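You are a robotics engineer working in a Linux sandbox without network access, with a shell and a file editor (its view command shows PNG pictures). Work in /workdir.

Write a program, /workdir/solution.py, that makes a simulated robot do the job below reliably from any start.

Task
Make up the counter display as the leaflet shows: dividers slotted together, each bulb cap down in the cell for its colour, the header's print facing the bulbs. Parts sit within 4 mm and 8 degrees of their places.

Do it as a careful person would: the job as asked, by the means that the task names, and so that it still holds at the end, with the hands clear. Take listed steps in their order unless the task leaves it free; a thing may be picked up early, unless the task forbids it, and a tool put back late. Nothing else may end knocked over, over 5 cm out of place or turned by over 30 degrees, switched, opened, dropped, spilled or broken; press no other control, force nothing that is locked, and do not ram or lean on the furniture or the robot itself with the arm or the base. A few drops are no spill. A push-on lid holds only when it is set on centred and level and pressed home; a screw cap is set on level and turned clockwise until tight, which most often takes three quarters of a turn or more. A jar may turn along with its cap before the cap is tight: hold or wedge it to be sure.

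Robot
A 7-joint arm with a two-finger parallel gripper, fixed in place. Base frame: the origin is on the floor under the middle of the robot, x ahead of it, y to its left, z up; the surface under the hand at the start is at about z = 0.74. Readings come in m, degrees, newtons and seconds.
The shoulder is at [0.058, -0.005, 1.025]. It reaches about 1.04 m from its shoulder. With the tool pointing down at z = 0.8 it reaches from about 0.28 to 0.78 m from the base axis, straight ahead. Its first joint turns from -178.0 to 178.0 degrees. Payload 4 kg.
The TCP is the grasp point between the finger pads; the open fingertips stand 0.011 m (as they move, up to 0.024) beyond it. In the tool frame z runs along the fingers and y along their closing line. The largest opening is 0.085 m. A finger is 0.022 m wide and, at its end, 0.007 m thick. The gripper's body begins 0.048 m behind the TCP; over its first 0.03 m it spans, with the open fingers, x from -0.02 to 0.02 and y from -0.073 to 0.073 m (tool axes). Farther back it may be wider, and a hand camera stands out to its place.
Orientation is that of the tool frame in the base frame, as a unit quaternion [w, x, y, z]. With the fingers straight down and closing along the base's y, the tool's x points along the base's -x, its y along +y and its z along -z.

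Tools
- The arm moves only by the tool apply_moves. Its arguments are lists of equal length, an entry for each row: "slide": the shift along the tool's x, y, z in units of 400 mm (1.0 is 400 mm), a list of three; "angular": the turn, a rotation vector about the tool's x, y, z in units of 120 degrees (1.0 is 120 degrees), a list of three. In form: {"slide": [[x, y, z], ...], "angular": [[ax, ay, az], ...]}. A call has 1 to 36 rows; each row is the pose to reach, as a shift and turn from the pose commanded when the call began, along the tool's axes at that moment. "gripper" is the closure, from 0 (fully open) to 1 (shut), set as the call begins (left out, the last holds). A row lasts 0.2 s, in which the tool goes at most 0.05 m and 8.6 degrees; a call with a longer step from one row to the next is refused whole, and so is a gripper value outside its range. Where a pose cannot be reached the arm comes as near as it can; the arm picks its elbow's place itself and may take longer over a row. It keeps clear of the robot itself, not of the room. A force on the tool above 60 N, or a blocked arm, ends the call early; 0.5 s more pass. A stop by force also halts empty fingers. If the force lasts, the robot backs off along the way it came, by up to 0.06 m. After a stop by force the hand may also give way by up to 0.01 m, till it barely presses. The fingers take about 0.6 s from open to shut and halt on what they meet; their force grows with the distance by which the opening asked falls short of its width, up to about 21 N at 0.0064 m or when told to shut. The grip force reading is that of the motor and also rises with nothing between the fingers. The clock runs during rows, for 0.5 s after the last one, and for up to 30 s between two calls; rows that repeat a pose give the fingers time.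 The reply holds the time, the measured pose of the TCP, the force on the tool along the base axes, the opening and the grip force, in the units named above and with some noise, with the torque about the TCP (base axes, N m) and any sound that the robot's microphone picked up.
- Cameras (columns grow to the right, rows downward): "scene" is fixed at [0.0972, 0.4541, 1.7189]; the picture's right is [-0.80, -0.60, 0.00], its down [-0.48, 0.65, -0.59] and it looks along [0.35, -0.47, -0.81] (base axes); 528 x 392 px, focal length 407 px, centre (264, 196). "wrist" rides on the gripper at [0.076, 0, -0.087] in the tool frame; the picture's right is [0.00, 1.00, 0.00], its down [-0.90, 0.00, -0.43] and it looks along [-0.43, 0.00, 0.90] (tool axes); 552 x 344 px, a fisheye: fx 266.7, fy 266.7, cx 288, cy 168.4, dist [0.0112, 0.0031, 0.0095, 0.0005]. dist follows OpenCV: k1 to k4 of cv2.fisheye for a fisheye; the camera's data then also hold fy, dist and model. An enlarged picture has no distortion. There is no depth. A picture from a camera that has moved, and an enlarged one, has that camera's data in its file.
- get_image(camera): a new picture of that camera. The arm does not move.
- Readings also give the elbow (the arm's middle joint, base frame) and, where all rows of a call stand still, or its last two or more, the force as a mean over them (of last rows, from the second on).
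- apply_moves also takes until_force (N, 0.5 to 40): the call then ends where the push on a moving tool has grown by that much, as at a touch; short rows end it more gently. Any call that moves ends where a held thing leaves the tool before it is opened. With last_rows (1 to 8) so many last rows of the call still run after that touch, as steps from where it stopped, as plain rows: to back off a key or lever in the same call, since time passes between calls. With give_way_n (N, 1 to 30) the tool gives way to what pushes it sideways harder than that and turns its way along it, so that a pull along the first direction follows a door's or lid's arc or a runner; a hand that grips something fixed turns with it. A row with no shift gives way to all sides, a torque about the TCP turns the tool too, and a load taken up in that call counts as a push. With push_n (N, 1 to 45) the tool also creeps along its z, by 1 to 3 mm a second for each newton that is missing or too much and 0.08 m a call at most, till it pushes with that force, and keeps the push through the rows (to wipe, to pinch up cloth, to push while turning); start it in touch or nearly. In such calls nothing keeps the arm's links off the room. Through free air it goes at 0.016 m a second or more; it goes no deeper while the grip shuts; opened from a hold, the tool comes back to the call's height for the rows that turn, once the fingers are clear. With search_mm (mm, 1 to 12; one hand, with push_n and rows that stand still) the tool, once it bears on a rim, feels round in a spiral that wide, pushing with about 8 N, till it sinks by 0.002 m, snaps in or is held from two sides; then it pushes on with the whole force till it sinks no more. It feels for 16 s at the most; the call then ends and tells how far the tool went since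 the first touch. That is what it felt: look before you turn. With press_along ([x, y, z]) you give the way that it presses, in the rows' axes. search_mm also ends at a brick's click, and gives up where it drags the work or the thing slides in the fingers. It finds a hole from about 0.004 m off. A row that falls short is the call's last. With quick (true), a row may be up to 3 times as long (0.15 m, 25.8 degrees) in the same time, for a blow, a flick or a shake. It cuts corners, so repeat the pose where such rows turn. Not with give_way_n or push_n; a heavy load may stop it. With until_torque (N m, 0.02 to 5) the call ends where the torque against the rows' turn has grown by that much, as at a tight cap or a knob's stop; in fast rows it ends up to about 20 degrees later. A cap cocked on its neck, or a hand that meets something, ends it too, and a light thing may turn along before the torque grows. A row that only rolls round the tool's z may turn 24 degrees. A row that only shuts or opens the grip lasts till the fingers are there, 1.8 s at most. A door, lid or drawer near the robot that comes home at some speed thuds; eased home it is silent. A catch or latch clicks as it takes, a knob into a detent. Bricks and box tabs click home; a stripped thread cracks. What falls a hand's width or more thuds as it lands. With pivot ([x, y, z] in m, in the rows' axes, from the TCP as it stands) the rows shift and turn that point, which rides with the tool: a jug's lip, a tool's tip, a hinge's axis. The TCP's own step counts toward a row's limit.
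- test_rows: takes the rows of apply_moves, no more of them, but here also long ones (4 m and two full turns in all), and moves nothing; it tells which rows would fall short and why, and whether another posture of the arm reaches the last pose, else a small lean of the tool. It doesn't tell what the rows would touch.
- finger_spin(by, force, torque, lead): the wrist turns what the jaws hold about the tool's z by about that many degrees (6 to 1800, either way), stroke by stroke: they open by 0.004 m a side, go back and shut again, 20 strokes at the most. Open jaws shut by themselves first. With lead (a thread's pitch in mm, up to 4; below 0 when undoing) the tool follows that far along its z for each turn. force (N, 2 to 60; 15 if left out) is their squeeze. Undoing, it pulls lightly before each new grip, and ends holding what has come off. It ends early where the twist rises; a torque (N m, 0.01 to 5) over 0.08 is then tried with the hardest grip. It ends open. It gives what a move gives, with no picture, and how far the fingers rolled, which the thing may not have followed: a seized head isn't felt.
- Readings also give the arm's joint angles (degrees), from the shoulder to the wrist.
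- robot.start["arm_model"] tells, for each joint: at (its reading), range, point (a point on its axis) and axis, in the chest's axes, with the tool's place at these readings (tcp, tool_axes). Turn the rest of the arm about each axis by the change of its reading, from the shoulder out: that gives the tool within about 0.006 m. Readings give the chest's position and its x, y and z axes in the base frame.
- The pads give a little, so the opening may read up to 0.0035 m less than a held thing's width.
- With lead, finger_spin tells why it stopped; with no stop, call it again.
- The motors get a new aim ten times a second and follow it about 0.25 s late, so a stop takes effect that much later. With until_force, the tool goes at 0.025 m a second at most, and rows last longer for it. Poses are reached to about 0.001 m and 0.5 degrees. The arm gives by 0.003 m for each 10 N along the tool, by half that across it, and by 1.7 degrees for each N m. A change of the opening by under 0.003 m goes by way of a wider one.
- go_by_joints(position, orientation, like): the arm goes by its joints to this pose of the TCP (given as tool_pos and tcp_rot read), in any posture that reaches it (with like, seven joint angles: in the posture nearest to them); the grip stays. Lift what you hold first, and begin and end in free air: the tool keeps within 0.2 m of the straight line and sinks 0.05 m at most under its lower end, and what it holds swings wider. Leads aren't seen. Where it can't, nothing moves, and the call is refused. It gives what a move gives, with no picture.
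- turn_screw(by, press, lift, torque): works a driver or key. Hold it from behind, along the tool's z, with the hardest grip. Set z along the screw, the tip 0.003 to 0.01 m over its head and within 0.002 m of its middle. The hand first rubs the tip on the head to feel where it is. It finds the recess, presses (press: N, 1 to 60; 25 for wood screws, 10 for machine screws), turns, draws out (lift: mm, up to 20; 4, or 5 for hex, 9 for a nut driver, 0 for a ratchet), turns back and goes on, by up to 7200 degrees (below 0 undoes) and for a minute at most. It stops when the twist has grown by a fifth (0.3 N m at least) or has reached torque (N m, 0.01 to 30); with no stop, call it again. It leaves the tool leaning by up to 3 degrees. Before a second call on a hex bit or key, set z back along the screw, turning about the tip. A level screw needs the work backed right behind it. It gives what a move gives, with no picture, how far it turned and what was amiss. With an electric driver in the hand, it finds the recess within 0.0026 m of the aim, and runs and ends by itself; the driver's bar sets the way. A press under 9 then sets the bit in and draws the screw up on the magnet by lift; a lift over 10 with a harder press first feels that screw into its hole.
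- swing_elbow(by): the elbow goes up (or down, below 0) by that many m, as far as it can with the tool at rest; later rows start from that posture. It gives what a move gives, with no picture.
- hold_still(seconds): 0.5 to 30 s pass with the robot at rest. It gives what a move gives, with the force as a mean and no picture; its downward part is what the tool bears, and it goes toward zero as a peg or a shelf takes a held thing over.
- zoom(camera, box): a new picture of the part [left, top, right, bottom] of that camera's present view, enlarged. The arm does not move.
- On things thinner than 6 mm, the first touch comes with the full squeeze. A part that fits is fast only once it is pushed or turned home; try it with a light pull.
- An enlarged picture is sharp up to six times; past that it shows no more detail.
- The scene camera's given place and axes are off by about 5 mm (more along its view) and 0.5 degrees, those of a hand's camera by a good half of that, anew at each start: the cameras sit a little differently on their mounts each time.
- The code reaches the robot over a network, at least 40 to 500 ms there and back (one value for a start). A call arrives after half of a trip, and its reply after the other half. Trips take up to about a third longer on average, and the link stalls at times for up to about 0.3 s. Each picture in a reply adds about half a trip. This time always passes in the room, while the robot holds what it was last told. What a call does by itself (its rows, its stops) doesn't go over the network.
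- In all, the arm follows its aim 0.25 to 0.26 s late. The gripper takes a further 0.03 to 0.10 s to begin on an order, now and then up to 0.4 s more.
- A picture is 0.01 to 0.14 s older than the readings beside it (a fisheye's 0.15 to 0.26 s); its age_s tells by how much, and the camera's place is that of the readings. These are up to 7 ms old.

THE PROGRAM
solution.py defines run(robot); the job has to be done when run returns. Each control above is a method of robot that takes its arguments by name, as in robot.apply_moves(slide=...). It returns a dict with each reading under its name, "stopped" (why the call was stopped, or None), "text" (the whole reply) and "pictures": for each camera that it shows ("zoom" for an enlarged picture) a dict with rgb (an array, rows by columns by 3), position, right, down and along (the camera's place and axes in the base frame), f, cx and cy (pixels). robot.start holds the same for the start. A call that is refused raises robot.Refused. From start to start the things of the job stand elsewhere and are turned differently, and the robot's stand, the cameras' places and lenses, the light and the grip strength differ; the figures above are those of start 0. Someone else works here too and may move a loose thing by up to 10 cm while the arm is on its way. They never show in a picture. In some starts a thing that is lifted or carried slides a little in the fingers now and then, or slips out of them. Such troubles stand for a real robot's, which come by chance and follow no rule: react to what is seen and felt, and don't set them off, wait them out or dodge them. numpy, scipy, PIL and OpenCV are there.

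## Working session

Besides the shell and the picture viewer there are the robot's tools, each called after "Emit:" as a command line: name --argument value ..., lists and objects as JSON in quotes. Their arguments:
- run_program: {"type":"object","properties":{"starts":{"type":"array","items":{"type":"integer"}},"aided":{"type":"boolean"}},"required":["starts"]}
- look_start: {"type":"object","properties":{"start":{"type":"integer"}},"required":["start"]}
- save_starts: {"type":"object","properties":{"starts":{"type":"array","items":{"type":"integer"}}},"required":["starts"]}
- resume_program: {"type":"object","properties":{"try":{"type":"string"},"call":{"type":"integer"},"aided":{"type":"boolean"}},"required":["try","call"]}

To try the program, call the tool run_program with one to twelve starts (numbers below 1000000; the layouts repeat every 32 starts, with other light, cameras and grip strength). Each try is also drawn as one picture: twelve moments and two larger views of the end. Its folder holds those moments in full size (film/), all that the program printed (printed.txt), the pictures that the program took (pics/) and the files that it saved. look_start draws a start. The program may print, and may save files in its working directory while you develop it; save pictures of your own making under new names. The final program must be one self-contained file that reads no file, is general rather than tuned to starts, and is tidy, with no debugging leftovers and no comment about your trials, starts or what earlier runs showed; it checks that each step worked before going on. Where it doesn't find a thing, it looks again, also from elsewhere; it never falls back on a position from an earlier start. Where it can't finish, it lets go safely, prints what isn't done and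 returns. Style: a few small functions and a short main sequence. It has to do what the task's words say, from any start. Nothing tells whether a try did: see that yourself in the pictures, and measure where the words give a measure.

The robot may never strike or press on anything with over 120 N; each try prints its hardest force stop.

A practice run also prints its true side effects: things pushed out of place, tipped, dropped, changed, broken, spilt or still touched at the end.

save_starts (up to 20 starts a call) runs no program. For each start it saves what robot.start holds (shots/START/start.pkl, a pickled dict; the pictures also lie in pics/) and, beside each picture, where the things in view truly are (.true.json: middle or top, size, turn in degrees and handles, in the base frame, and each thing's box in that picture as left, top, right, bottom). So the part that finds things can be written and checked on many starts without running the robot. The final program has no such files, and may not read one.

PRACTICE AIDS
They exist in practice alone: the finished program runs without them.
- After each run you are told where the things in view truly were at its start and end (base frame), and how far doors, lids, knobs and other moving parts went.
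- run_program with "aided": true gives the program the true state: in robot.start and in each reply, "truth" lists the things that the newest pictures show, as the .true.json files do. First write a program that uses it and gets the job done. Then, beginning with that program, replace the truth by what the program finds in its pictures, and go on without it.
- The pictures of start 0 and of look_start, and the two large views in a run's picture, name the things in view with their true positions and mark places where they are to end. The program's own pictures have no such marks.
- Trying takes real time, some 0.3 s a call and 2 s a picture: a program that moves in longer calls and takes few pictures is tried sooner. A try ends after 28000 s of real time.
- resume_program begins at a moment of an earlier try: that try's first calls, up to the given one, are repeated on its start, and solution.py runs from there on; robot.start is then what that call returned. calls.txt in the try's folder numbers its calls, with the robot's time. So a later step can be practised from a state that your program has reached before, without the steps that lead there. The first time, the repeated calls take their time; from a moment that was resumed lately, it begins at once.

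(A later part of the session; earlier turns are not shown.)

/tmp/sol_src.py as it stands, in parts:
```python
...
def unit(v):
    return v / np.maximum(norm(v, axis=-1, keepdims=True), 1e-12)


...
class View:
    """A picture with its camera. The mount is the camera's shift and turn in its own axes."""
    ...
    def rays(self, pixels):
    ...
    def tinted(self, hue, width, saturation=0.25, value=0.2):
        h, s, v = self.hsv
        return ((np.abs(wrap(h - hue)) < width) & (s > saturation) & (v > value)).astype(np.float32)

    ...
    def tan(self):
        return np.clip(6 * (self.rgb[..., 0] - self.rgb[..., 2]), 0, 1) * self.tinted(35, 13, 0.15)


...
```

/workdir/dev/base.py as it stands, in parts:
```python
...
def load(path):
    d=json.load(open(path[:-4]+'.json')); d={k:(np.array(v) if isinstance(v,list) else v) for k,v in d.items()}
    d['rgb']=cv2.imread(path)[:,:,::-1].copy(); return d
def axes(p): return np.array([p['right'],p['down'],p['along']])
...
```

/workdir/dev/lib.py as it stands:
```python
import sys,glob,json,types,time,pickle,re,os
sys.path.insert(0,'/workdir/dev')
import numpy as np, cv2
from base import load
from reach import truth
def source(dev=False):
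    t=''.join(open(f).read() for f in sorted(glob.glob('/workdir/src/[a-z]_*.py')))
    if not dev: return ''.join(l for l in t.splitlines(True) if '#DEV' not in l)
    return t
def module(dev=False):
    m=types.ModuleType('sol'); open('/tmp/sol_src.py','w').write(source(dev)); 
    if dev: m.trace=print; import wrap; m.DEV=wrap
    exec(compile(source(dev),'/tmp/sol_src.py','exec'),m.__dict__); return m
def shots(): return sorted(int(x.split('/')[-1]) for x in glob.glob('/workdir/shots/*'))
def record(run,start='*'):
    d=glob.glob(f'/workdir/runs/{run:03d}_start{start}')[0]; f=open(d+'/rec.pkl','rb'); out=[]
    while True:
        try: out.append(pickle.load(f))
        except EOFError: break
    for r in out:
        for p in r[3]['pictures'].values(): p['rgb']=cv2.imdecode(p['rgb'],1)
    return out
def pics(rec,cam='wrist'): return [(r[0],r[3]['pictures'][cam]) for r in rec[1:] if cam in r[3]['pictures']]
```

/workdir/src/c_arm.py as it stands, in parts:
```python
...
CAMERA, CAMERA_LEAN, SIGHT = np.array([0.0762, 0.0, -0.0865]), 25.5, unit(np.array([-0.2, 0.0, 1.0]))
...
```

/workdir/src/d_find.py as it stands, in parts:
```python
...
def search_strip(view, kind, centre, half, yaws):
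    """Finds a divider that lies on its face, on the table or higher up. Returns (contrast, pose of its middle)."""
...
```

```bash
cd /workdir/dev && cat > t_find.py <<'EOF'
from lib import *
S=module(); globals().update({k:v for k,v in vars(S).items() if not k.startswith('__') and k!='truth'})
def cases():
    out=[]
    for d in sorted(glob.glob('/workdir/runs/0[23]*_start*')):
        run=int(d.split('/')[-1][:3])
        if run<21 or not os.path.exists(d+'/log.txt'): continue
        L=open(d+'/log.txt').read().split('\n'); want=[]
        for a,b in zip(L,L[1:]):
            if 'get_image' in a and b.startswith('   stray'): want.append(int(a.split()[0][1:]))
        if not want: continue
        rec={r[0]:r for r in record(run,d.split('start')[-1])}; keep=[]
        for n in want:
            q=rec[n][3]; p=q['pictures']['wrist']; T=[t for t in q.get('truth',[]) if 'divider' in t['name'] and t['tilt']>15]
            keep.append((d.split('/')[-1],n,p,T))
        out+=keep[:8]
    return out
if not os.path.exists('/tmp/cases.pkl'): pickle.dump(cases(),open('/tmp/cases.pkl','wb'))
C=pickle.load(open('/tmp/cases.pkl','rb'))
def feats(v):
    rb=v.rgb[...,0]-v.rgb[...,2]; h,s,val=v.hsv
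    hue=v.tinted(35,13,0.15)
    return {'old':v.tan(),'rb':np.clip(6*(rb-0.13),0,1)*hue,'gb':np.clip(9*(v.rgb[...,1]-v.rgb[...,2]-0.09),0,1)*hue}
for name,n,p,T in C[int(sys.argv[1])::int(sys.argv[2])]:
    v=View(p); centre=v.origin+unit(SIGHT@np.array([-v.axes[1]*0+0,v.axes[0],v.axes[2]])*0+v.rays(np.array([288,168-66.]))) *0.34
    row=[]; kind=T[0]['name'] if T else 'long divider'
    near=T and norm(np.array(T[0]['centre'][:2])-centre[:2])<0.14
    for k,f in feats(v).items():
        v.tan=lambda f=f:f.astype(np.float32)
        sc,g=search_strip(v,kind,centre[:2],0.14,np.arange(0,180,3))
        hit=T and g is not None and norm(np.array(T[0]['centre'][:2])-g[:2,3])<0.02
        row.append('%s%.2f'%('+' if hit else '-',sc))
    print(name[:3],name[9:],n,kind[0],('tilt%d'%T[0]['tilt'] if near else 'none'),' '.join(row),flush=True)
EOF
python - <<'EOF'
import subprocess,sys
subprocess.run([sys.executable,'t_find.py','0','1000'])
EOF
(timeout 560 python t_find.py 0 2 > /tmp/a.txt & timeout 560 python t_find.py 1 2 > /tmp/b.txt; wait); cat /tmp/a.txt /tmp/b.txt | sort -k5,5 -k1,3 | awk '{printf "%s | ", $0} NR%3==0{print ""}'
```

```text
021 5 30 l none -0.32 -0.10 -0.07
021 5 30 l none -0.32 -0.10 -0.07 | 021 5 32 l none -0.26 -0.07 -0.05 | 021 5 34 l none -0.12 -0.02 -0.01 | 
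021 7 29 l none -0.29 -0.08 -0.07 | 021 7 31 l none -0.26 -0.09 -0.07 | 021 7 33 l none -0.13 -0.07 -0.07 | 
025 5 56 l none +0.78 +0.70 +0.63 | 025 5 75 l none -0.85 -0.75 -0.49 | 025 5 79 l none -0.76 -0.55 -0.33 | 
025 5 90 l none -0.88 -0.78 -0.57 | 025 7 161 s none -0.33 -0.08 -0.07 | 025 7 163 s none -0.41 -0.15 -0.09 | 
025 7 171 s none -0.37 -0.10 -0.08 | 025 7 173 s none -0.42 -0.20 -0.13 | 026 5 122 l none -0.36 -0.16 -0.09 | 
026 5 124 l none -0.37 -0.10 -0.06 | 026 5 126 l none -0.37 -0.18 -0.10 | 026 5 132 l none -0.30 -0.09 -0.06 | 
026 5 134 l none -0.33 -0.14 -0.07 | 026 5 40 l none -0.76 +0.69 +0.61 | 027 27 26 l none -0.32 -0.10 -0.08 | 
027 27 28 l none -0.14 -0.09 -0.09 | 028 0 137 s none +0.60 +0.40 +0.26 | 028 0 141 s none -0.56 -0.24 -0.16 | 
028 0 152 l none -0.32 -0.13 -0.08 | 028 0 156 l none -0.53 -0.24 -0.15 | 028 0 160 l none -0.60 -0.26 -0.16 | 
028 16 169 s none +0.60 +0.33 +0.24 | 028 16 173 s none -0.49 -0.30 -0.22 | 028 16 186 s none +0.58 +0.28 +0.19 | 
028 18 102 l none -0.56 -0.25 -0.16 | 028 18 106 l none -0.58 -0.28 -0.19 | 028 18 117 l none -0.60 -0.27 -0.18 | 
028 18 79 l none -0.48 -0.35 -0.24 | 028 18 83 l none -0.49 -0.33 -0.22 | 028 18 87 l none -0.48 -0.32 -0.22 | 
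028 18 98 l none -0.58 -0.23 -0.15 | 028 2 29 l none -0.31 -0.11 -0.10 | 028 2 31 l none -0.30 -0.12 -0.09 | 
028 2 33 l none -0.26 -0.06 -0.06 | 028 2 65 l none -0.28 -0.12 -0.13 | 028 2 67 l none -0.51 -0.22 -0.17 | 
031 18 100 l none -0.47 -0.18 -0.13 | 031 18 136 s none +0.72 -0.52 -0.42 | 031 18 140 s none -0.50 -0.34 -0.26 | 
031 18 94 l none -0.37 -0.10 -0.06 | 031 18 96 l none -0.66 -0.34 -0.23 | 031 2 29 l none -0.33 -0.13 -0.10 | 
031 2 31 l none -0.30 -0.11 -0.09 | 031 2 33 l none -0.27 -0.07 -0.06 | 031 2 65 l none -0.28 -0.10 -0.07 | 
031 2 67 l none -0.51 -0.23 -0.17 | 031 2 71 l none -0.41 -0.10 -0.07 | 031 9 30 l none -0.48 -0.39 -0.39 | 
031 9 35 l none -0.30 -0.12 -0.08 | 031 9 37 l none -0.48 -0.05 -0.03 | 031 9 69 l none -0.34 -0.14 -0.13 | 
031 9 71 l none -0.61 -0.35 -0.21 | 031 9 75 l none -0.59 -0.23 -0.12 | 021 5 73 l tilt109 +0.87 +0.79 +0.75 | 
021 7 68 l tilt109 +0.81 +0.75 +0.73 | 023 7 26 l tilt110 +0.81 +0.79 +0.76 | 024 7 26 l tilt110 +0.81 +0.81 +0.77 | 
025 5 52 l tilt110 +0.84 +0.82 +0.78 | 024 5 27 l tilt111 +0.85 +0.77 +0.70 | 025 7 141 s tilt111 +0.88 +0.88 +0.85 | 
031 27 83 l tilt111 +0.84 +0.82 +0.78 | 023 5 27 l tilt112 +0.85 +0.76 +0.70 | 026 7 196 s tilt112 +0.87 +0.85 +0.81 | 
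027 25 90 s tilt112 +0.78 +0.88 +0.87 | 028 0 29 l tilt112 +0.79 +0.81 +0.75 | 031 2 104 s tilt112 +0.84 +0.81 +0.75 | 
031 27 137 s tilt112 +0.87 +0.78 +0.70 | 031 9 107 s tilt112 +0.81 +0.82 +0.78 | 026 7 139 s tilt113 +0.86 +0.86 +0.83 | 
028 18 30 l tilt113 +0.81 +0.84 +0.78 | 031 18 30 l tilt113 +0.81 +0.83 +0.78 | 026 5 30 l tilt115 +0.84 +0.84 +0.77 | 
026 5 84 l tilt115 +0.86 +0.74 +0.48 | 026 16 30 l tilt116 +0.79 +0.85 +0.84 | 026 18 30 l tilt116 +0.80 +0.84 +0.79 | 
031 27 29 l tilt116 +0.81 +0.80 +0.72 | 026 7 29 l tilt117 +0.80 +0.82 +0.77 | 026 7 84 l tilt117 +0.81 +0.72 +0.70 | 
028 16 26 l tilt118 +0.84 +0.85 +0.82 | 025 5 73 l tilt175 +0.30 +0.15 +0.10 | 025 7 159 s tilt180 +0.38 +0.16 +0.12 | 
031 18 132 s tilt22 +0.63 +0.29 +0.20 | 031 18 149 s tilt22 +0.67 +0.33 +0.22 | 028 0 133 s tilt25 +0.66 +0.37 +0.22 | 
028 16 165 s tilt25 +0.67 +0.34 +0.24 | 028 16 182 s tilt25 +0.70 +0.37 +0.26 | 021 5 117 l tilt90 +0.59 +0.70 +0.71 | 
021 5 147 l tilt90 +0.74 +0.84 +0.83 | 022 5 120 l tilt90 +0.76 +0.77 +0.76 | 022 5 143 l tilt90 +0.74 +0.77 +0.77 | 
022 5 165 l tilt90 +0.71 +0.72 +0.71 | 022 5 30 l tilt90 +0.77 +0.82 +0.80 | 022 5 53 l tilt90 +0.75 +0.79 +0.78 | 
022 5 75 l tilt90 +0.74 +0.75 +0.74 | 022 5 97 l tilt90 +0.75 +0.75 +0.75 | 022 7 105 l tilt90 +0.71 +0.69 +0.74 | 
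022 7 132 l tilt90 +0.70 +0.67 +0.72 | 022 7 156 l tilt90 +0.69 +0.65 +0.70 | 022 7 181 l tilt90 +0.74 +0.74 +0.79 | 
022 7 29 l tilt90 +0.73 +0.79 +0.79 | 022 7 53 l tilt90 -0.71 +0.67 +0.72 | 022 7 78 l tilt90 +0.72 +0.62 +0.66 | 
024 5 115 l tilt90 +0.73 +0.79 +0.79 | 024 5 148 l tilt90 +0.69 +0.75 +0.75 | 024 5 175 l tilt90 +0.79 +0.85 +0.82 | 
024 5 54 l tilt90 +0.78 +0.83 +0.82 | 024 5 82 l tilt90 +0.78 +0.80 +0.78 | 024 7 116 l tilt90 +0.75 +0.74 +0.78 | 
024 7 152 l tilt90 +0.71 +0.69 +0.74 | 024 7 180 l tilt90 +0.72 +0.77 +0.80 | 024 7 53 l tilt90 +0.73 +0.72 +0.75 | 
024 7 81 l tilt90 +0.74 +0.76 +0.80 | 025 5 30 l tilt90 +0.77 +0.82 +0.81 | 025 5 41 l tilt90 -0.88 +0.85 +0.82 | 
025 7 29 l tilt90 +0.75 +0.83 +0.82 | 025 7 83 l tilt90 +0.78 +0.80 +0.79 | 026 16 129 l tilt90 +0.69 +0.84 +0.87 | 
026 16 160 l tilt90 +0.69 +0.86 +0.87 | 026 16 191 l tilt90 +0.43 +0.17 +0.15 | 026 16 223 l tilt90 +0.69 +0.80 +0.84 | 
026 16 66 l tilt90 +0.67 +0.79 +0.83 | 026 16 98 l tilt90 +0.69 +0.84 +0.86 | 027 25 108 s tilt90 +0.61 +0.66 +0.72 | 
028 0 82 l tilt90 +0.83 +0.87 +0.86 | 028 16 113 l tilt90 +0.79 +0.83 +0.82 | 031 27 178 s tilt90 +0.66 +0.83 +0.84 | 
031 9 123 s tilt90 -0.56 +0.69 +0.83 | 021 5 95 l tilt91 +0.58 -0.67 -0.68 | 028 16 63 l tilt91 +0.67 +0.76 +0.80 | 
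```

```bash
cd /workdir; wc -l src/*.py; cat src/a_head.py src/b_view.py src/c_arm.py
```

```text
  139 src/a_head.py
  139 src/b_view.py
  190 src/c_arm.py
  214 src/d_find.py
  161 src/e_job.py
   67 src/f_put.py
  121 src/g_cards.py
  118 src/h_bulbs.py
  141 src/h_stray.py
   82 src/i_seat.py
   35 src/z_main.py
 1407 total
"""Makes up the counter display: the dividers, the bulbs by the leaflet's plan, then the header card."""
import contextlib
import functools
import heapq
import itertools

import cv2
import numpy as np
from numpy.linalg import inv, norm
from scipy.optimize import least_squares
from scipy.spatial.transform import Rotation

X, Y, UP = np.eye(3)
TABLE = 0.74

# The tray's frame lies under the middle of its cells: x along the rows, y toward the header's slot.
CELL, HOLE_RADIUS = 0.062, 0.0136
SEAT, FLOOR, RIM, BACK_RIM = TABLE + 0.004, TABLE + 0.022, TABLE + 0.0405, TABLE + 0.0585
TRAY_SIDE, TRAY_FRONT, TRAY_BACK, HEADER_SLOT = 0.131, -0.0968, 0.1038, 0.09825
TRAY_PARTS = [(-TRAY_SIDE, TRAY_SIDE, TRAY_FRONT, TRAY_BACK, FLOOR), (-TRAY_SIDE, TRAY_SIDE, TRAY_FRONT, -0.093, RIM),
              (-TRAY_SIDE, -0.124, TRAY_FRONT, TRAY_BACK, RIM), (0.124, TRAY_SIDE, TRAY_FRONT, TRAY_BACK, RIM),
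              (-TRAY_SIDE, TRAY_SIDE, 0.093, TRAY_BACK, RIM), (-TRAY_SIDE, TRAY_SIDE, 0.1, TRAY_BACK, BACK_RIM)]
CELLS = [np.array([(column - 1.5) * CELL, (1 - row) * CELL, 0.0]) for row in range(3) for column in range(4)]

# A card's frame lies in the middle of its top edge, x along it. Sizes are length, thickness, height.
CARD_SIZE = {"long divider": (0.254, 0.0027, 0.026), "short divider": (0.184, 0.0027, 0.026),
             "header": (0.244, 0.0025, 0.150)}
NOTCHES = {"long divider": (-CELL, 0, CELL), "short divider": (-CELL / 2, CELL / 2)}  # in the top, in the bottom edge
RACK_FOOT, RACK_TOP, CHAMFER = TABLE + 0.008, TABLE + 0.018, 0.0015
RACK_SLOTS = {-0.084: "short divider", -0.042: "short divider", 0.0: "short divider",
              0.042: "long divider", 0.084: "long divider", 0.125: "header"}

# A bulb's frame lies in the middle of its globe, z away from the cap.
GLOBE, STEM, CAP_RADIUS = 0.0225, 0.050, 0.013
LYING, LEANING = 76, 50  # its tilt flat on the table, and the tilt taken for one that rests on something else
HUES = {"red": (4, 16), "yellow": (54, 13), "green": (112, 26), "blue": (216, 16)}
CONTRASTS = {"red": (1, -1, 0), "yellow": (1, 0, -1), "green": (0, 1, -1.45), "blue": (0, -1, 1)}

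# The leaflet's frame lies under the middle of its plan "from above", x to the reader's right.
PLAN_PITCH, PLAN_HEIGHT, LEAFLET_LEAN = 0.0211, TABLE + 0.0435, 30


class Unfinished(Exception):
    """A step could not be done."""


class Slipped(Exception):
    """The thing in the hand has left it."""


# ---------------------------------------------------------------- geometry

def unit(v):
    return v / np.maximum(norm(v, axis=-1, keepdims=True), 1e-12)


def bearing(v):
    return np.degrees(np.arctan2(v[1], v[0]))


def wrap(degrees):
    return (degrees + 180) % 360 - 180


def shift(x=0.0, y=0.0, z=0.0):
    pose = np.eye(4)
    pose[:3, 3] = x, y, z
    return pose


def turn(axis, degrees=1.0):
    pose = np.eye(4)
    pose[:3, :3] = cv2.Rodrigues(np.asarray(axis, float) * np.radians(degrees))[0]
    return pose


def turn_of(pose):
    return Rotation.from_matrix(pose[:3, :3]).as_rotvec(degrees=True)


def standing(x, y, yaw):
    return shift(x, y) @ turn(UP, yaw)


def placed(pose, points):
    return np.asarray(points, float) @ pose[:3, :3].T + pose[:3, 3]


def between(a, b, share):
    step = inv(a) @ b
    return a @ shift(*step[:3, 3] * share) @ turn(turn_of(step), share)


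def apart(a, b):
    """How far two poses differ, in m, with a degree counted as a millimetre."""
    return max(norm(a[:3, 3] - b[:3, 3]), norm(turn_of(inv(a) @ b)) / 1000)


def box(x0, x1, y0, y1, z=0.0):
    return np.array([[x0, y0, z], [x1, y0, z], [x1, y1, z], [x0, y1, z]])


def ring(radius, count):
    angles = np.arange(count) * 2 * np.pi / count
    return radius * np.c_[np.cos(angles), np.sin(angles), np.zeros(count)]


def strokes(corners, count):
    """Short strokes (pairs of points) spread along each side of a polygon."""
    shares = (np.arange(count)[:, None, None] + np.array([[0.5], [0.6]])) / count
    return np.concatenate([a + shares * (b - a) for a, b in zip(corners, np.roll(corners, -1, 0))])


def solid(pose, low, high, rounding=0.0):
    """An obstacle: a box between two corners in the given frame, grown by the rounding."""
    return pose @ shift(*np.add(low, high) / 2), np.subtract(high, low) / 2, rounding


def clearance(points, solids):
    least, columns = np.inf, np.vstack([points.T, np.ones(len(points))])
    for pose, half, rounding in solids:
        beyond = np.abs(inv(pose)[:3] @ columns) - half[:, None]
        depth = beyond.max(0).min()
        if depth - rounding < least:
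            least = min(least, (depth if depth < 0 else norm(beyond.clip(0), axis=0).min()) - rounding)
    return least


def cheapest(options, costs):
    """The option that costs least, or None. costs(*option) yields its costs, the quickly known ones first."""
    queue = [(0.0, i, option, costs(*option)) for i, option in enumerate(options)]
    while queue[0][0] < np.inf:
        total, i, option, rest = queue[0]
        cost = next(rest, None)
        if cost is None:
            trace('GRIP', option, total) #DEV
            return option
        heapq.heapreplace(queue, (total + cost, i, option, rest))
    return None


# ---------------------------------------------------------------- pictures

def sample(image, pixels):
    return cv2.remap(image, pixels.astype(np.float32), None, cv2.INTER_LINEAR, borderMode=cv2.BORDER_REPLICATE)


class View:
    """A picture with its camera. The mount is the camera's shift and turn in its own axes."""

    def __init__(self, picture, mount=np.zeros(6)):
        self.picture = picture
        self.rgb = cv2.GaussianBlur(picture["rgb"].astype(np.float32) / 255, (0, 0), 0.7)
        self.hsv = cv2.split(cv2.cvtColor(self.rgb, cv2.COLOR_RGB2HSV))
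        self.centre = np.array([picture["cx"], picture["cy"]]) - 0.5
        self.remount(mount)

    def remount(self, mount):
        axes = np.array([self.picture[key] for key in ("right", "down", "along")], float)
        self.origin = self.picture["position"] + mount[:3] @ axes
        self.axes = turn(mount[3:])[:3, :3] @ axes
        return self

    def _bend(self, angle):
        return 1 + sum(k * angle ** (2 * i + 2) for i, k in enumerate(self.picture["dist"]))

    def pixels(self, points):
        local = (points - self.origin) @ self.axes.T
        if self.picture.get("model") == "fisheye":
            angle = np.arctan2(np.hypot(local[..., :1], local[..., 1:2]), local[..., 2:])
            flat = unit(local[..., :2]) * angle * self._bend(angle)
        else:
            flat = local[..., :2] / np.maximum(local[..., 2:], 1e-3)
        return flat * self.picture["f"] + self.centre

    def rays(self, pixels):
        flat = (np.asarray(pixels, float) - self.centre) / self.picture["f"]
        if self.picture.get("model") != "fisheye":
            return unit(np.concatenate([flat, np.ones_like(flat[..., :1])], -1)) @ self.axes
        bent = angle = norm(flat, axis=-1, keepdims=True)
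        for _ in range(6):
            angle = bent / self._bend(angle)
        return np.concatenate([unit(flat) * np.sin(angle), np.cos(angle)], -1) @ self.axes

    def at_height(self, pixels, z):
        rays = self.rays(pixels)
        return self.origin + rays * (z - self.origin[2]) / np.minimum(rays[..., 2:], -1e-3)

    def shows(self, pixels, margin=2, rows=None):
        return ((pixels >= margin) & (pixels < (self.rgb.shape[1] - margin, rows or len(self.rgb) - margin))).all(-1)

    def from_above(self, image, centre, half, z, step):
        """The image as a square map of the plane at height z, with the place of each map pixel."""
        ticks = np.arange(-round(half / step), round(half / step) + 1) * step
        x, y = np.meshgrid(centre[0] + ticks, centre[1] + ticks)
        places = np.dstack([x, y, np.full_like(x, z)])
        pixels = self.pixels(places)
        return sample(image, pixels) * self.shows(pixels, 0), places

    def tinted(self, hue, width, saturation=0.25, value=0.2):
        h, s, v = self.hsv
        return ((np.abs(wrap(h - hue)) < width) & (s > saturation) & (v > value)).astype(np.float32)

    def table(self):
        return self.tinted(160, 14, 0.25, 0.1)

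    def pale(self):
        grey = self.rgb.min(2)
        return np.minimum(grey / np.percentile(grey, 99), 1.0).astype(np.float32)

    def uncovered(self):
        """One where nothing of a bulb, a divider or the hand is near, else not a number."""
        covered = sum(self.tinted(*hue, 0.4, 0.45) for hue in HUES.values()) + self.tinted(35, 13, 0.35)
        covered[FINGER_ROW - 10:] += self.hsv[2][FINGER_ROW - 10:] < 0.25
        return np.where(cv2.dilate(covered, np.ones((3, 3))) > 0, np.nan, 1).astype(np.float32)

    def card_tone(self, kind):
        """An image in which the edge of such a card is bright."""
        image = self.rgb @ np.float32((1, 0, 0) if kind == "header" else (1, 0, -1))
        image[FINGER_ROW:] = np.nan
        return image

    def tan(self):
        return np.clip(6 * (self.rgb[..., 0] - self.rgb[..., 2]), 0, 1) * self.tinted(35, 13, 0.15)


def search(view, layers, centre, half, yaws, step):
    """Lays a pattern over the view near the centre. A layer is (image, height, extent, bright shapes,
    dark shapes). Returns the best fitting separate poses as (contrast, pose), the best first."""
    size = round(0.19 / step)
    maps = [view.from_above(image, centre, half + size * step, z, step) for image, z, *_ in layers]
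    scores = []
    for yaw in yaws:
        score = 0
        for (plan, _), (_, _, extent, bright, dark) in zip(maps, layers):
            pattern = np.zeros((2 * size + 1, 2 * size + 1), np.float32)
            for sign, shape in [(-1, extent)] + [(1, s) for s in bright] + [(-1, s) for s in dark]:
                corners = placed(turn(UP, yaw), shape)[:, :2] / step + size
                cv2.fillPoly(pattern, [np.round(corners * 16).astype(np.int32)], sign, shift=4)
            pattern = (pattern > 0) / (pattern > 0).sum() - (pattern < 0) / (pattern < 0).sum()
            score = score + cv2.matchTemplate(plan, pattern.astype(np.float32), cv2.TM_CCORR) / len(layers)
        scores.append(score)
    best, which = np.max(scores, 0), np.argmax(scores, 0)
    places = maps[0][1][size:-size, size:-size]
    found = []
    while len(found) < 3 and best.max() > 0:
        at = np.unravel_index(best.argmax(), best.shape)
        found.append((best[at], standing(*places[at][:2], yaws[which[at]])))
        best[norm(places - places[at], axis=-1) < 0.15] = 0
    return found


def find_edges(image, marks, reach):
    """For strokes in pixels, the nearby edges that are bright on their left: places, normals, whether found."""
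    normals = unit(marks[:, 1] - marks[:, 0])[:, ::-1] * [1, -1]
    offsets = np.arange(-reach - 1, reach + 1.01, 0.25)
    profiles = sample(image, marks[:, None, 0] + offsets[:, None] * normals[:, None])
    slopes, offsets = np.nan_to_num(profiles[:, 8:] - profiles[:, :-8]), offsets[4:-4]
    steepest, peaks = slopes.max(1, keepdims=True), offsets[slopes.argmax(1)]
    weights = np.maximum(slopes - 0.6 * steepest, 1e-9) * (np.abs(offsets - peaks[:, None]) < 1.6)
    places = marks[:, 0] + normals * (weights @ offsets / weights.sum(1))[:, None]
    inside = ((places > 1.5) & (places < np.array(image.shape[::-1]) - 2.5)).all(1)
    return places, normals, inside & (steepest[:, 0] > 0.04) & (np.abs(peaks) < reach)


def fit(images, model, spread, reaches=(6, 3, 2)):
    """Fits an outline to the images' edges. model(x) gives its strokes in each image; x starts at zero and
    is expected within the spread. Returns x and, for each stroke, whether it lies on an edge."""
    x = np.zeros(len(spread))
    for reach in reaches:
        edges = [find_edges(image, marks, reach) for image, marks in zip(images, model(x * spread))]
        places, normals, found = (np.concatenate(part) for part in zip(*edges))

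        def misses(x):
            return ((np.concatenate(model(x * spread))[:, 0] - places) * normals).sum(1) * found

        x = least_squares(lambda x: np.r_[misses(x), 0.3 * x], x, loss="cauchy", f_scale=reach / 4, max_nfev=12).x
    return x * spread, found & (np.abs(misses(x)) < 1.0)


# ---------------------------------------------------------------- the arm

SHOULDER, UPPER_ARM, FOREARM, HAND = np.array([0.06, 0.0, 1.025]), 0.4208, 0.3143, 0.3096
DOWN = turn(Y, 180)
OPEN, CRUISE = 0.085, TABLE + 0.23
HOVER = TABLE + 0.088  # a carried thing waits with its lowest point at this height
CAMERA, CAMERA_LEAN, SIGHT = np.array([0.0762, 0.0, -0.0865]), 25.5, unit(np.array([-0.2, 0.0, 1.0]))
FINGER_ROW = 205  # the hand's pictures are free of the fingers above this row


def tips(opening):
    """How far the fingertips stand beyond the TCP."""
    return np.sqrt(0.0575 ** 2 - (opening / 2 - 0.0057) ** 2) - 0.033


def hand_outline(opening):
    """Points on the gripper, the wrist and the cameras, in the tool frame."""
    end, side = tips(opening), opening / 2
    heights = [-0.24, -0.11, -0.088, -0.064, end - 0.050, end - 0.037, end - 0.033, end]
    depths = [0.042, 0.042, 0.036, 0.020, 0.018, 0.013, 0.011, 0.011]
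    widths = [0.042, 0.042, 0.060, 0.064 + side / 5, side + 0.032, side + 0.018, side + 0.007, side + 0.007]
    sections = [box(-0.007, 0.007, -side - y, side + y, end - z) for y in (0.01, 0.013) for z in (0.013, 0.025)]
    sections += [box(0.058, 0.102, -0.024, 0.024, z) for z in (-0.08, -0.10, -0.12)]
    sections += [box(-0.058, 0.0, -0.025, 0.025, z) for z in (-0.09, -0.125)]
    sections += [box(0.0, 0.078, -0.047, 0.047, z) for z in (-0.14, -0.17)]
    for z in np.r_[heights, np.arange(-0.22, end, 0.012)]:
        x, y = np.interp(z, heights, depths), np.interp(z, heights, widths)
        sections.append(box(-x, x, -y, y, z))
    return np.concatenate(sections + [strokes(section, 4)[:, 0] for section in sections])


def twist(pose):
    """The last joint's turn from its stop (0 to 360) with the elbow up, or None if the pose is out of reach."""
    wrist = pose[:3, 3] - HAND * pose[:3, 2] - SHOULDER
    span = norm(wrist)
    if not 0.27 < span < 0.726:
        return None
    along = (UPPER_ARM ** 2 - FOREARM ** 2 + span ** 2) / (2 * span)
    elbow = along * unit(wrist) + np.sqrt(UPPER_ARM ** 2 - along ** 2) * unit(UP - wrist * wrist[2] / span ** 2)
    forearm = unit(wrist - elbow) @ pose[:3, :3]
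    return bearing(-forearm) % 360 if -0.40 < forearm[2] < 0.985 else None


def strain(pose):
    """A cost for being near the last joint's stop; infinite out of reach."""
    angle = twist(pose)
    return np.inf if angle is None else 3 * max(0.0, 18 - abs(wrap(angle)))


def polar(pose, angle):
    """The pose as azimuth, radius, height, yaw and lean; the yaw is counted on for the given twist."""
    offset, z = pose[:3, 3] - SHOULDER, pose[:3, 2]
    lean = unit(np.cross(z, UP)) * np.degrees(np.arccos(np.clip(-z[2], -1, 1)))
    yaw, azimuth = bearing((turn(-lean) @ pose @ DOWN)[:3, 0]), bearing(offset)
    return np.array([azimuth, norm(offset[:2]), pose[2, 3], azimuth + angle + wrap(yaw - azimuth - angle), *lean])


def from_polar(azimuth, radius, height, yaw, *lean):
    x, y, _ = SHOULDER + radius * turn(UP, azimuth)[:3, 0]
    return shift(x, y, height) @ turn(lean) @ turn(UP, yaw) @ DOWN


def viewpoint(target, distance, angle, slant=0):
    """A tool pose with about the given twist and outward lean whose camera sees the target past the fingers."""
    for lean in sorted(range(-30, 70, 5), key=lambda lean: abs(lean - slant)):
        pose = (shift(*target) @ turn(UP, bearing(target - SHOULDER)) @ turn(Y, -lean) @ turn(UP, angle) @ DOWN
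                @ shift(*-(CAMERA + distance * SIGHT)))
        if twist(pose) is not None:
            return pose
    raise Unfinished("a place to be looked at is out of reach")


class Arm:
    """Keeps track of the commanded pose, on which all rows build, and of the latest readings."""

    def __init__(self, robot):
        self.robot, self.mount, self.bias = robot, np.zeros(6), np.zeros(3)
        self.keep_off, self.load = [], np.zeros((0, 3))
        self._read(robot.start)
        self.pose = self.measured

    def _read(self, reply):
        self.measured = shift(*reply["tool_pos"] + self.bias)
        self.measured[:3, :3] = Rotation.from_quat(np.roll(reply["tcp_rot"], -1)).as_matrix()
        self.opening, self.joints = reply["gripper_width"], reply["joint angles"]
        self.force, self.torque = np.array(reply["force"]), np.array(reply["torque"])
        if len(self.load) and (self.opening < 0.0012 or "left the tool" in (reply["stopped"] or "")):
            self.pose, self.load = self.measured, self.load[:0]
            raise Slipped("a thing slipped out of the fingers")
        return reply

    def look(self):
        """A picture from the hand, with the tool's pose at that moment."""
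        view = View(self.robot.get_image(camera="wrist")["pictures"]["wrist"], self.mount)
        camera = shift(*view.picture["position"])
        camera[:3, :3] = np.transpose([view.picture[key] for key in ("right", "down", "along")])
        view.tool = camera @ inv(shift(*CAMERA) @ turn(Y, -CAMERA_LEAN) @ turn(UP, 90))
        self.bias += 0.2 * (view.tool - self.measured)[:3, 3].clip(-0.001, 0.001)
        self.pose, self.measured = between(self.pose, view.tool, 0.6), view.tool
        return view

    def follow(self, path, **options):
        """Runs through the poses, one a row. False if the arm stopped short."""
        while path:
            steps = itertools.takewhile(lambda step: norm(turn_of(step)) < 135, inv(self.pose) @ path[:36])
            slides, turns = zip(*[(list(step[:3, 3] / 0.4), list(turn_of(step) / 120)) for step in steps])
            reply = self._read(self.robot.apply_moves(slide=list(slides), angular=list(turns), **options))
            self.pose, path = path[len(slides) - 1], path[len(slides):]
            if reply["stopped"] or apart(self.pose, self.measured) > 0.008:
                self.pose = self.measured
                return False
        return True

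    def glide(self, way, pace=0.046, **options):
        """Follows a finely given way from the present pose at an even pace, easing in and out."""
        way = [self.pose] + way
        steps = [inv(a) @ b for a, b in zip(way, way[1:])]
        effort = np.cumsum([0] + [max(norm(s[:3, 3]) / pace, norm(turn_of(s)) / 7.8, 1e-6) for s in steps])
        rows = np.r_[0.5, np.ones(int(effort[-1])), 0.5, 0.1, 0.0]
        marks = np.interp(np.cumsum(rows) / rows.sum() * effort[-1], effort, np.arange(len(way)))
        before = np.minimum(marks.astype(int), len(way) - 2)
        return self.follow([between(way[i], way[i + 1], mark - i) for i, mark in zip(before, marks)], **options)

    def line(self, goal, pace=0.03, **options):
        return self.glide([goal], pace, **options)

    def feel(self, goal, force=4.0, step=0.005):
        """Goes slowly in a straight line. False if it met something on the way."""
        count = int(apart(self.pose, goal) / step) + 1
        return self.follow([between(self.pose, goal, (i + 1) / count) for i in range(count)], until_force=force)

    def untangle(self):
        """Turns a wrist that has flipped over back to its usual posture, high up and near the base."""
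        self.line(shift(z=max(0.01, CRUISE - self.pose[2, 3])) @ self.pose)
        azimuth, _, _, yaw, *_ = polar(self.pose, 180)
        for radius, height in ((0.42, 1.1), (0.36, 1.12), (0.48, 1.06)):
            pose = from_polar(azimuth, radius, height, yaw, 0, 0, 0)
            self.line(shift(*(pose - self.pose)[:3, 3]) @ self.pose)
            with contextlib.suppress(self.robot.Refused):
                self._read(self.robot.go_by_joints(
                    position=list(pose[:3, 3]), orientation=list(np.roll(Rotation.from_matrix(pose[:3, :3]).as_quat(), 1)),
                    like=[azimuth, 20, 0, 80, 0, 80, twist(pose) - 180]))
                self.pose = self.measured
                return

    def travel(self, goal, opening=None):
        """Goes up, round the base and down to the goal. Where the way is blocked or out of reach, the arm
        draws in and the hand leans less."""
        if abs(self.joints[4]) > 110 or self.joints[5] < -20:
            trace('NOTE untangle', self.joints) #DEV
            self.untangle()
        start, end = polar(self.pose, self.joints[6] + 180), polar(goal, twist(goal) or 180)
        outline = np.r_[hand_outline(self.opening), self.load]
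        height = max(min(start[2], end[2]), CRUISE, HOVER + 0.02 + outline[:, 2].max())
        corners = [start, end]
        if max(norm((goal - self.pose)[:2, 3]) / 0.03, abs(end[3] - start[3]) / 15, norm((end - start)[4:]) / 10) > 1:
            corners[1:1] = [np.r_[c[:2], max(c[2], height), c[3:]] for c in corners]
        way = []
        for a, b in zip(corners, corners[1:]):
            for place in np.linspace(a, b, 21)[1:]:
                while place[1] > 0.45 and (twist(from_polar(*place)) is None or
                                           clearance(placed(from_polar(*place), outline), self.keep_off) < 0.012):
                    place[1] -= 0.004
                while norm(place[4:]) > 10 and twist(from_polar(*place)) is None:
                    place[4:] *= 0.9
                way.append(from_polar(*place))
        return self.glide(way + [goal], **({} if opening is None else {"gripper": 1 - opening / OPEN}))

    def trim(self, goal, point=None):
        """Shifts sideways until a point of the tool frame, else the load's foot, is where the goal would have it."""
        if point is None:
            heights = placed(goal, self.load)[:, 2]
            point = self.load[heights < heights.min() + 0.002].mean(0)
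        for _ in range(2):
            x, y, _ = placed(goal, point) - placed(self.measured, point)
            if np.hypot(x, y) > 0.0007:
                self.follow([shift(0.8 * x, 0.8 * y) @ self.pose] * 2)

    def grope(self, width):
        """Feels round for the opening under a thing that bears on its rim."""
        still = [[0.0, 0.0, 0.0]] * 3
        self._read(self.robot.apply_moves(slide=still, angular=still, push_n=7, search_mm=width,
                                          press_along=list(-self.pose[2, :3])))
        self.pose = self.measured

    def grip(self, opening):
        self.follow([self.pose], gripper=1 - opening / OPEN)
        return self.opening
```

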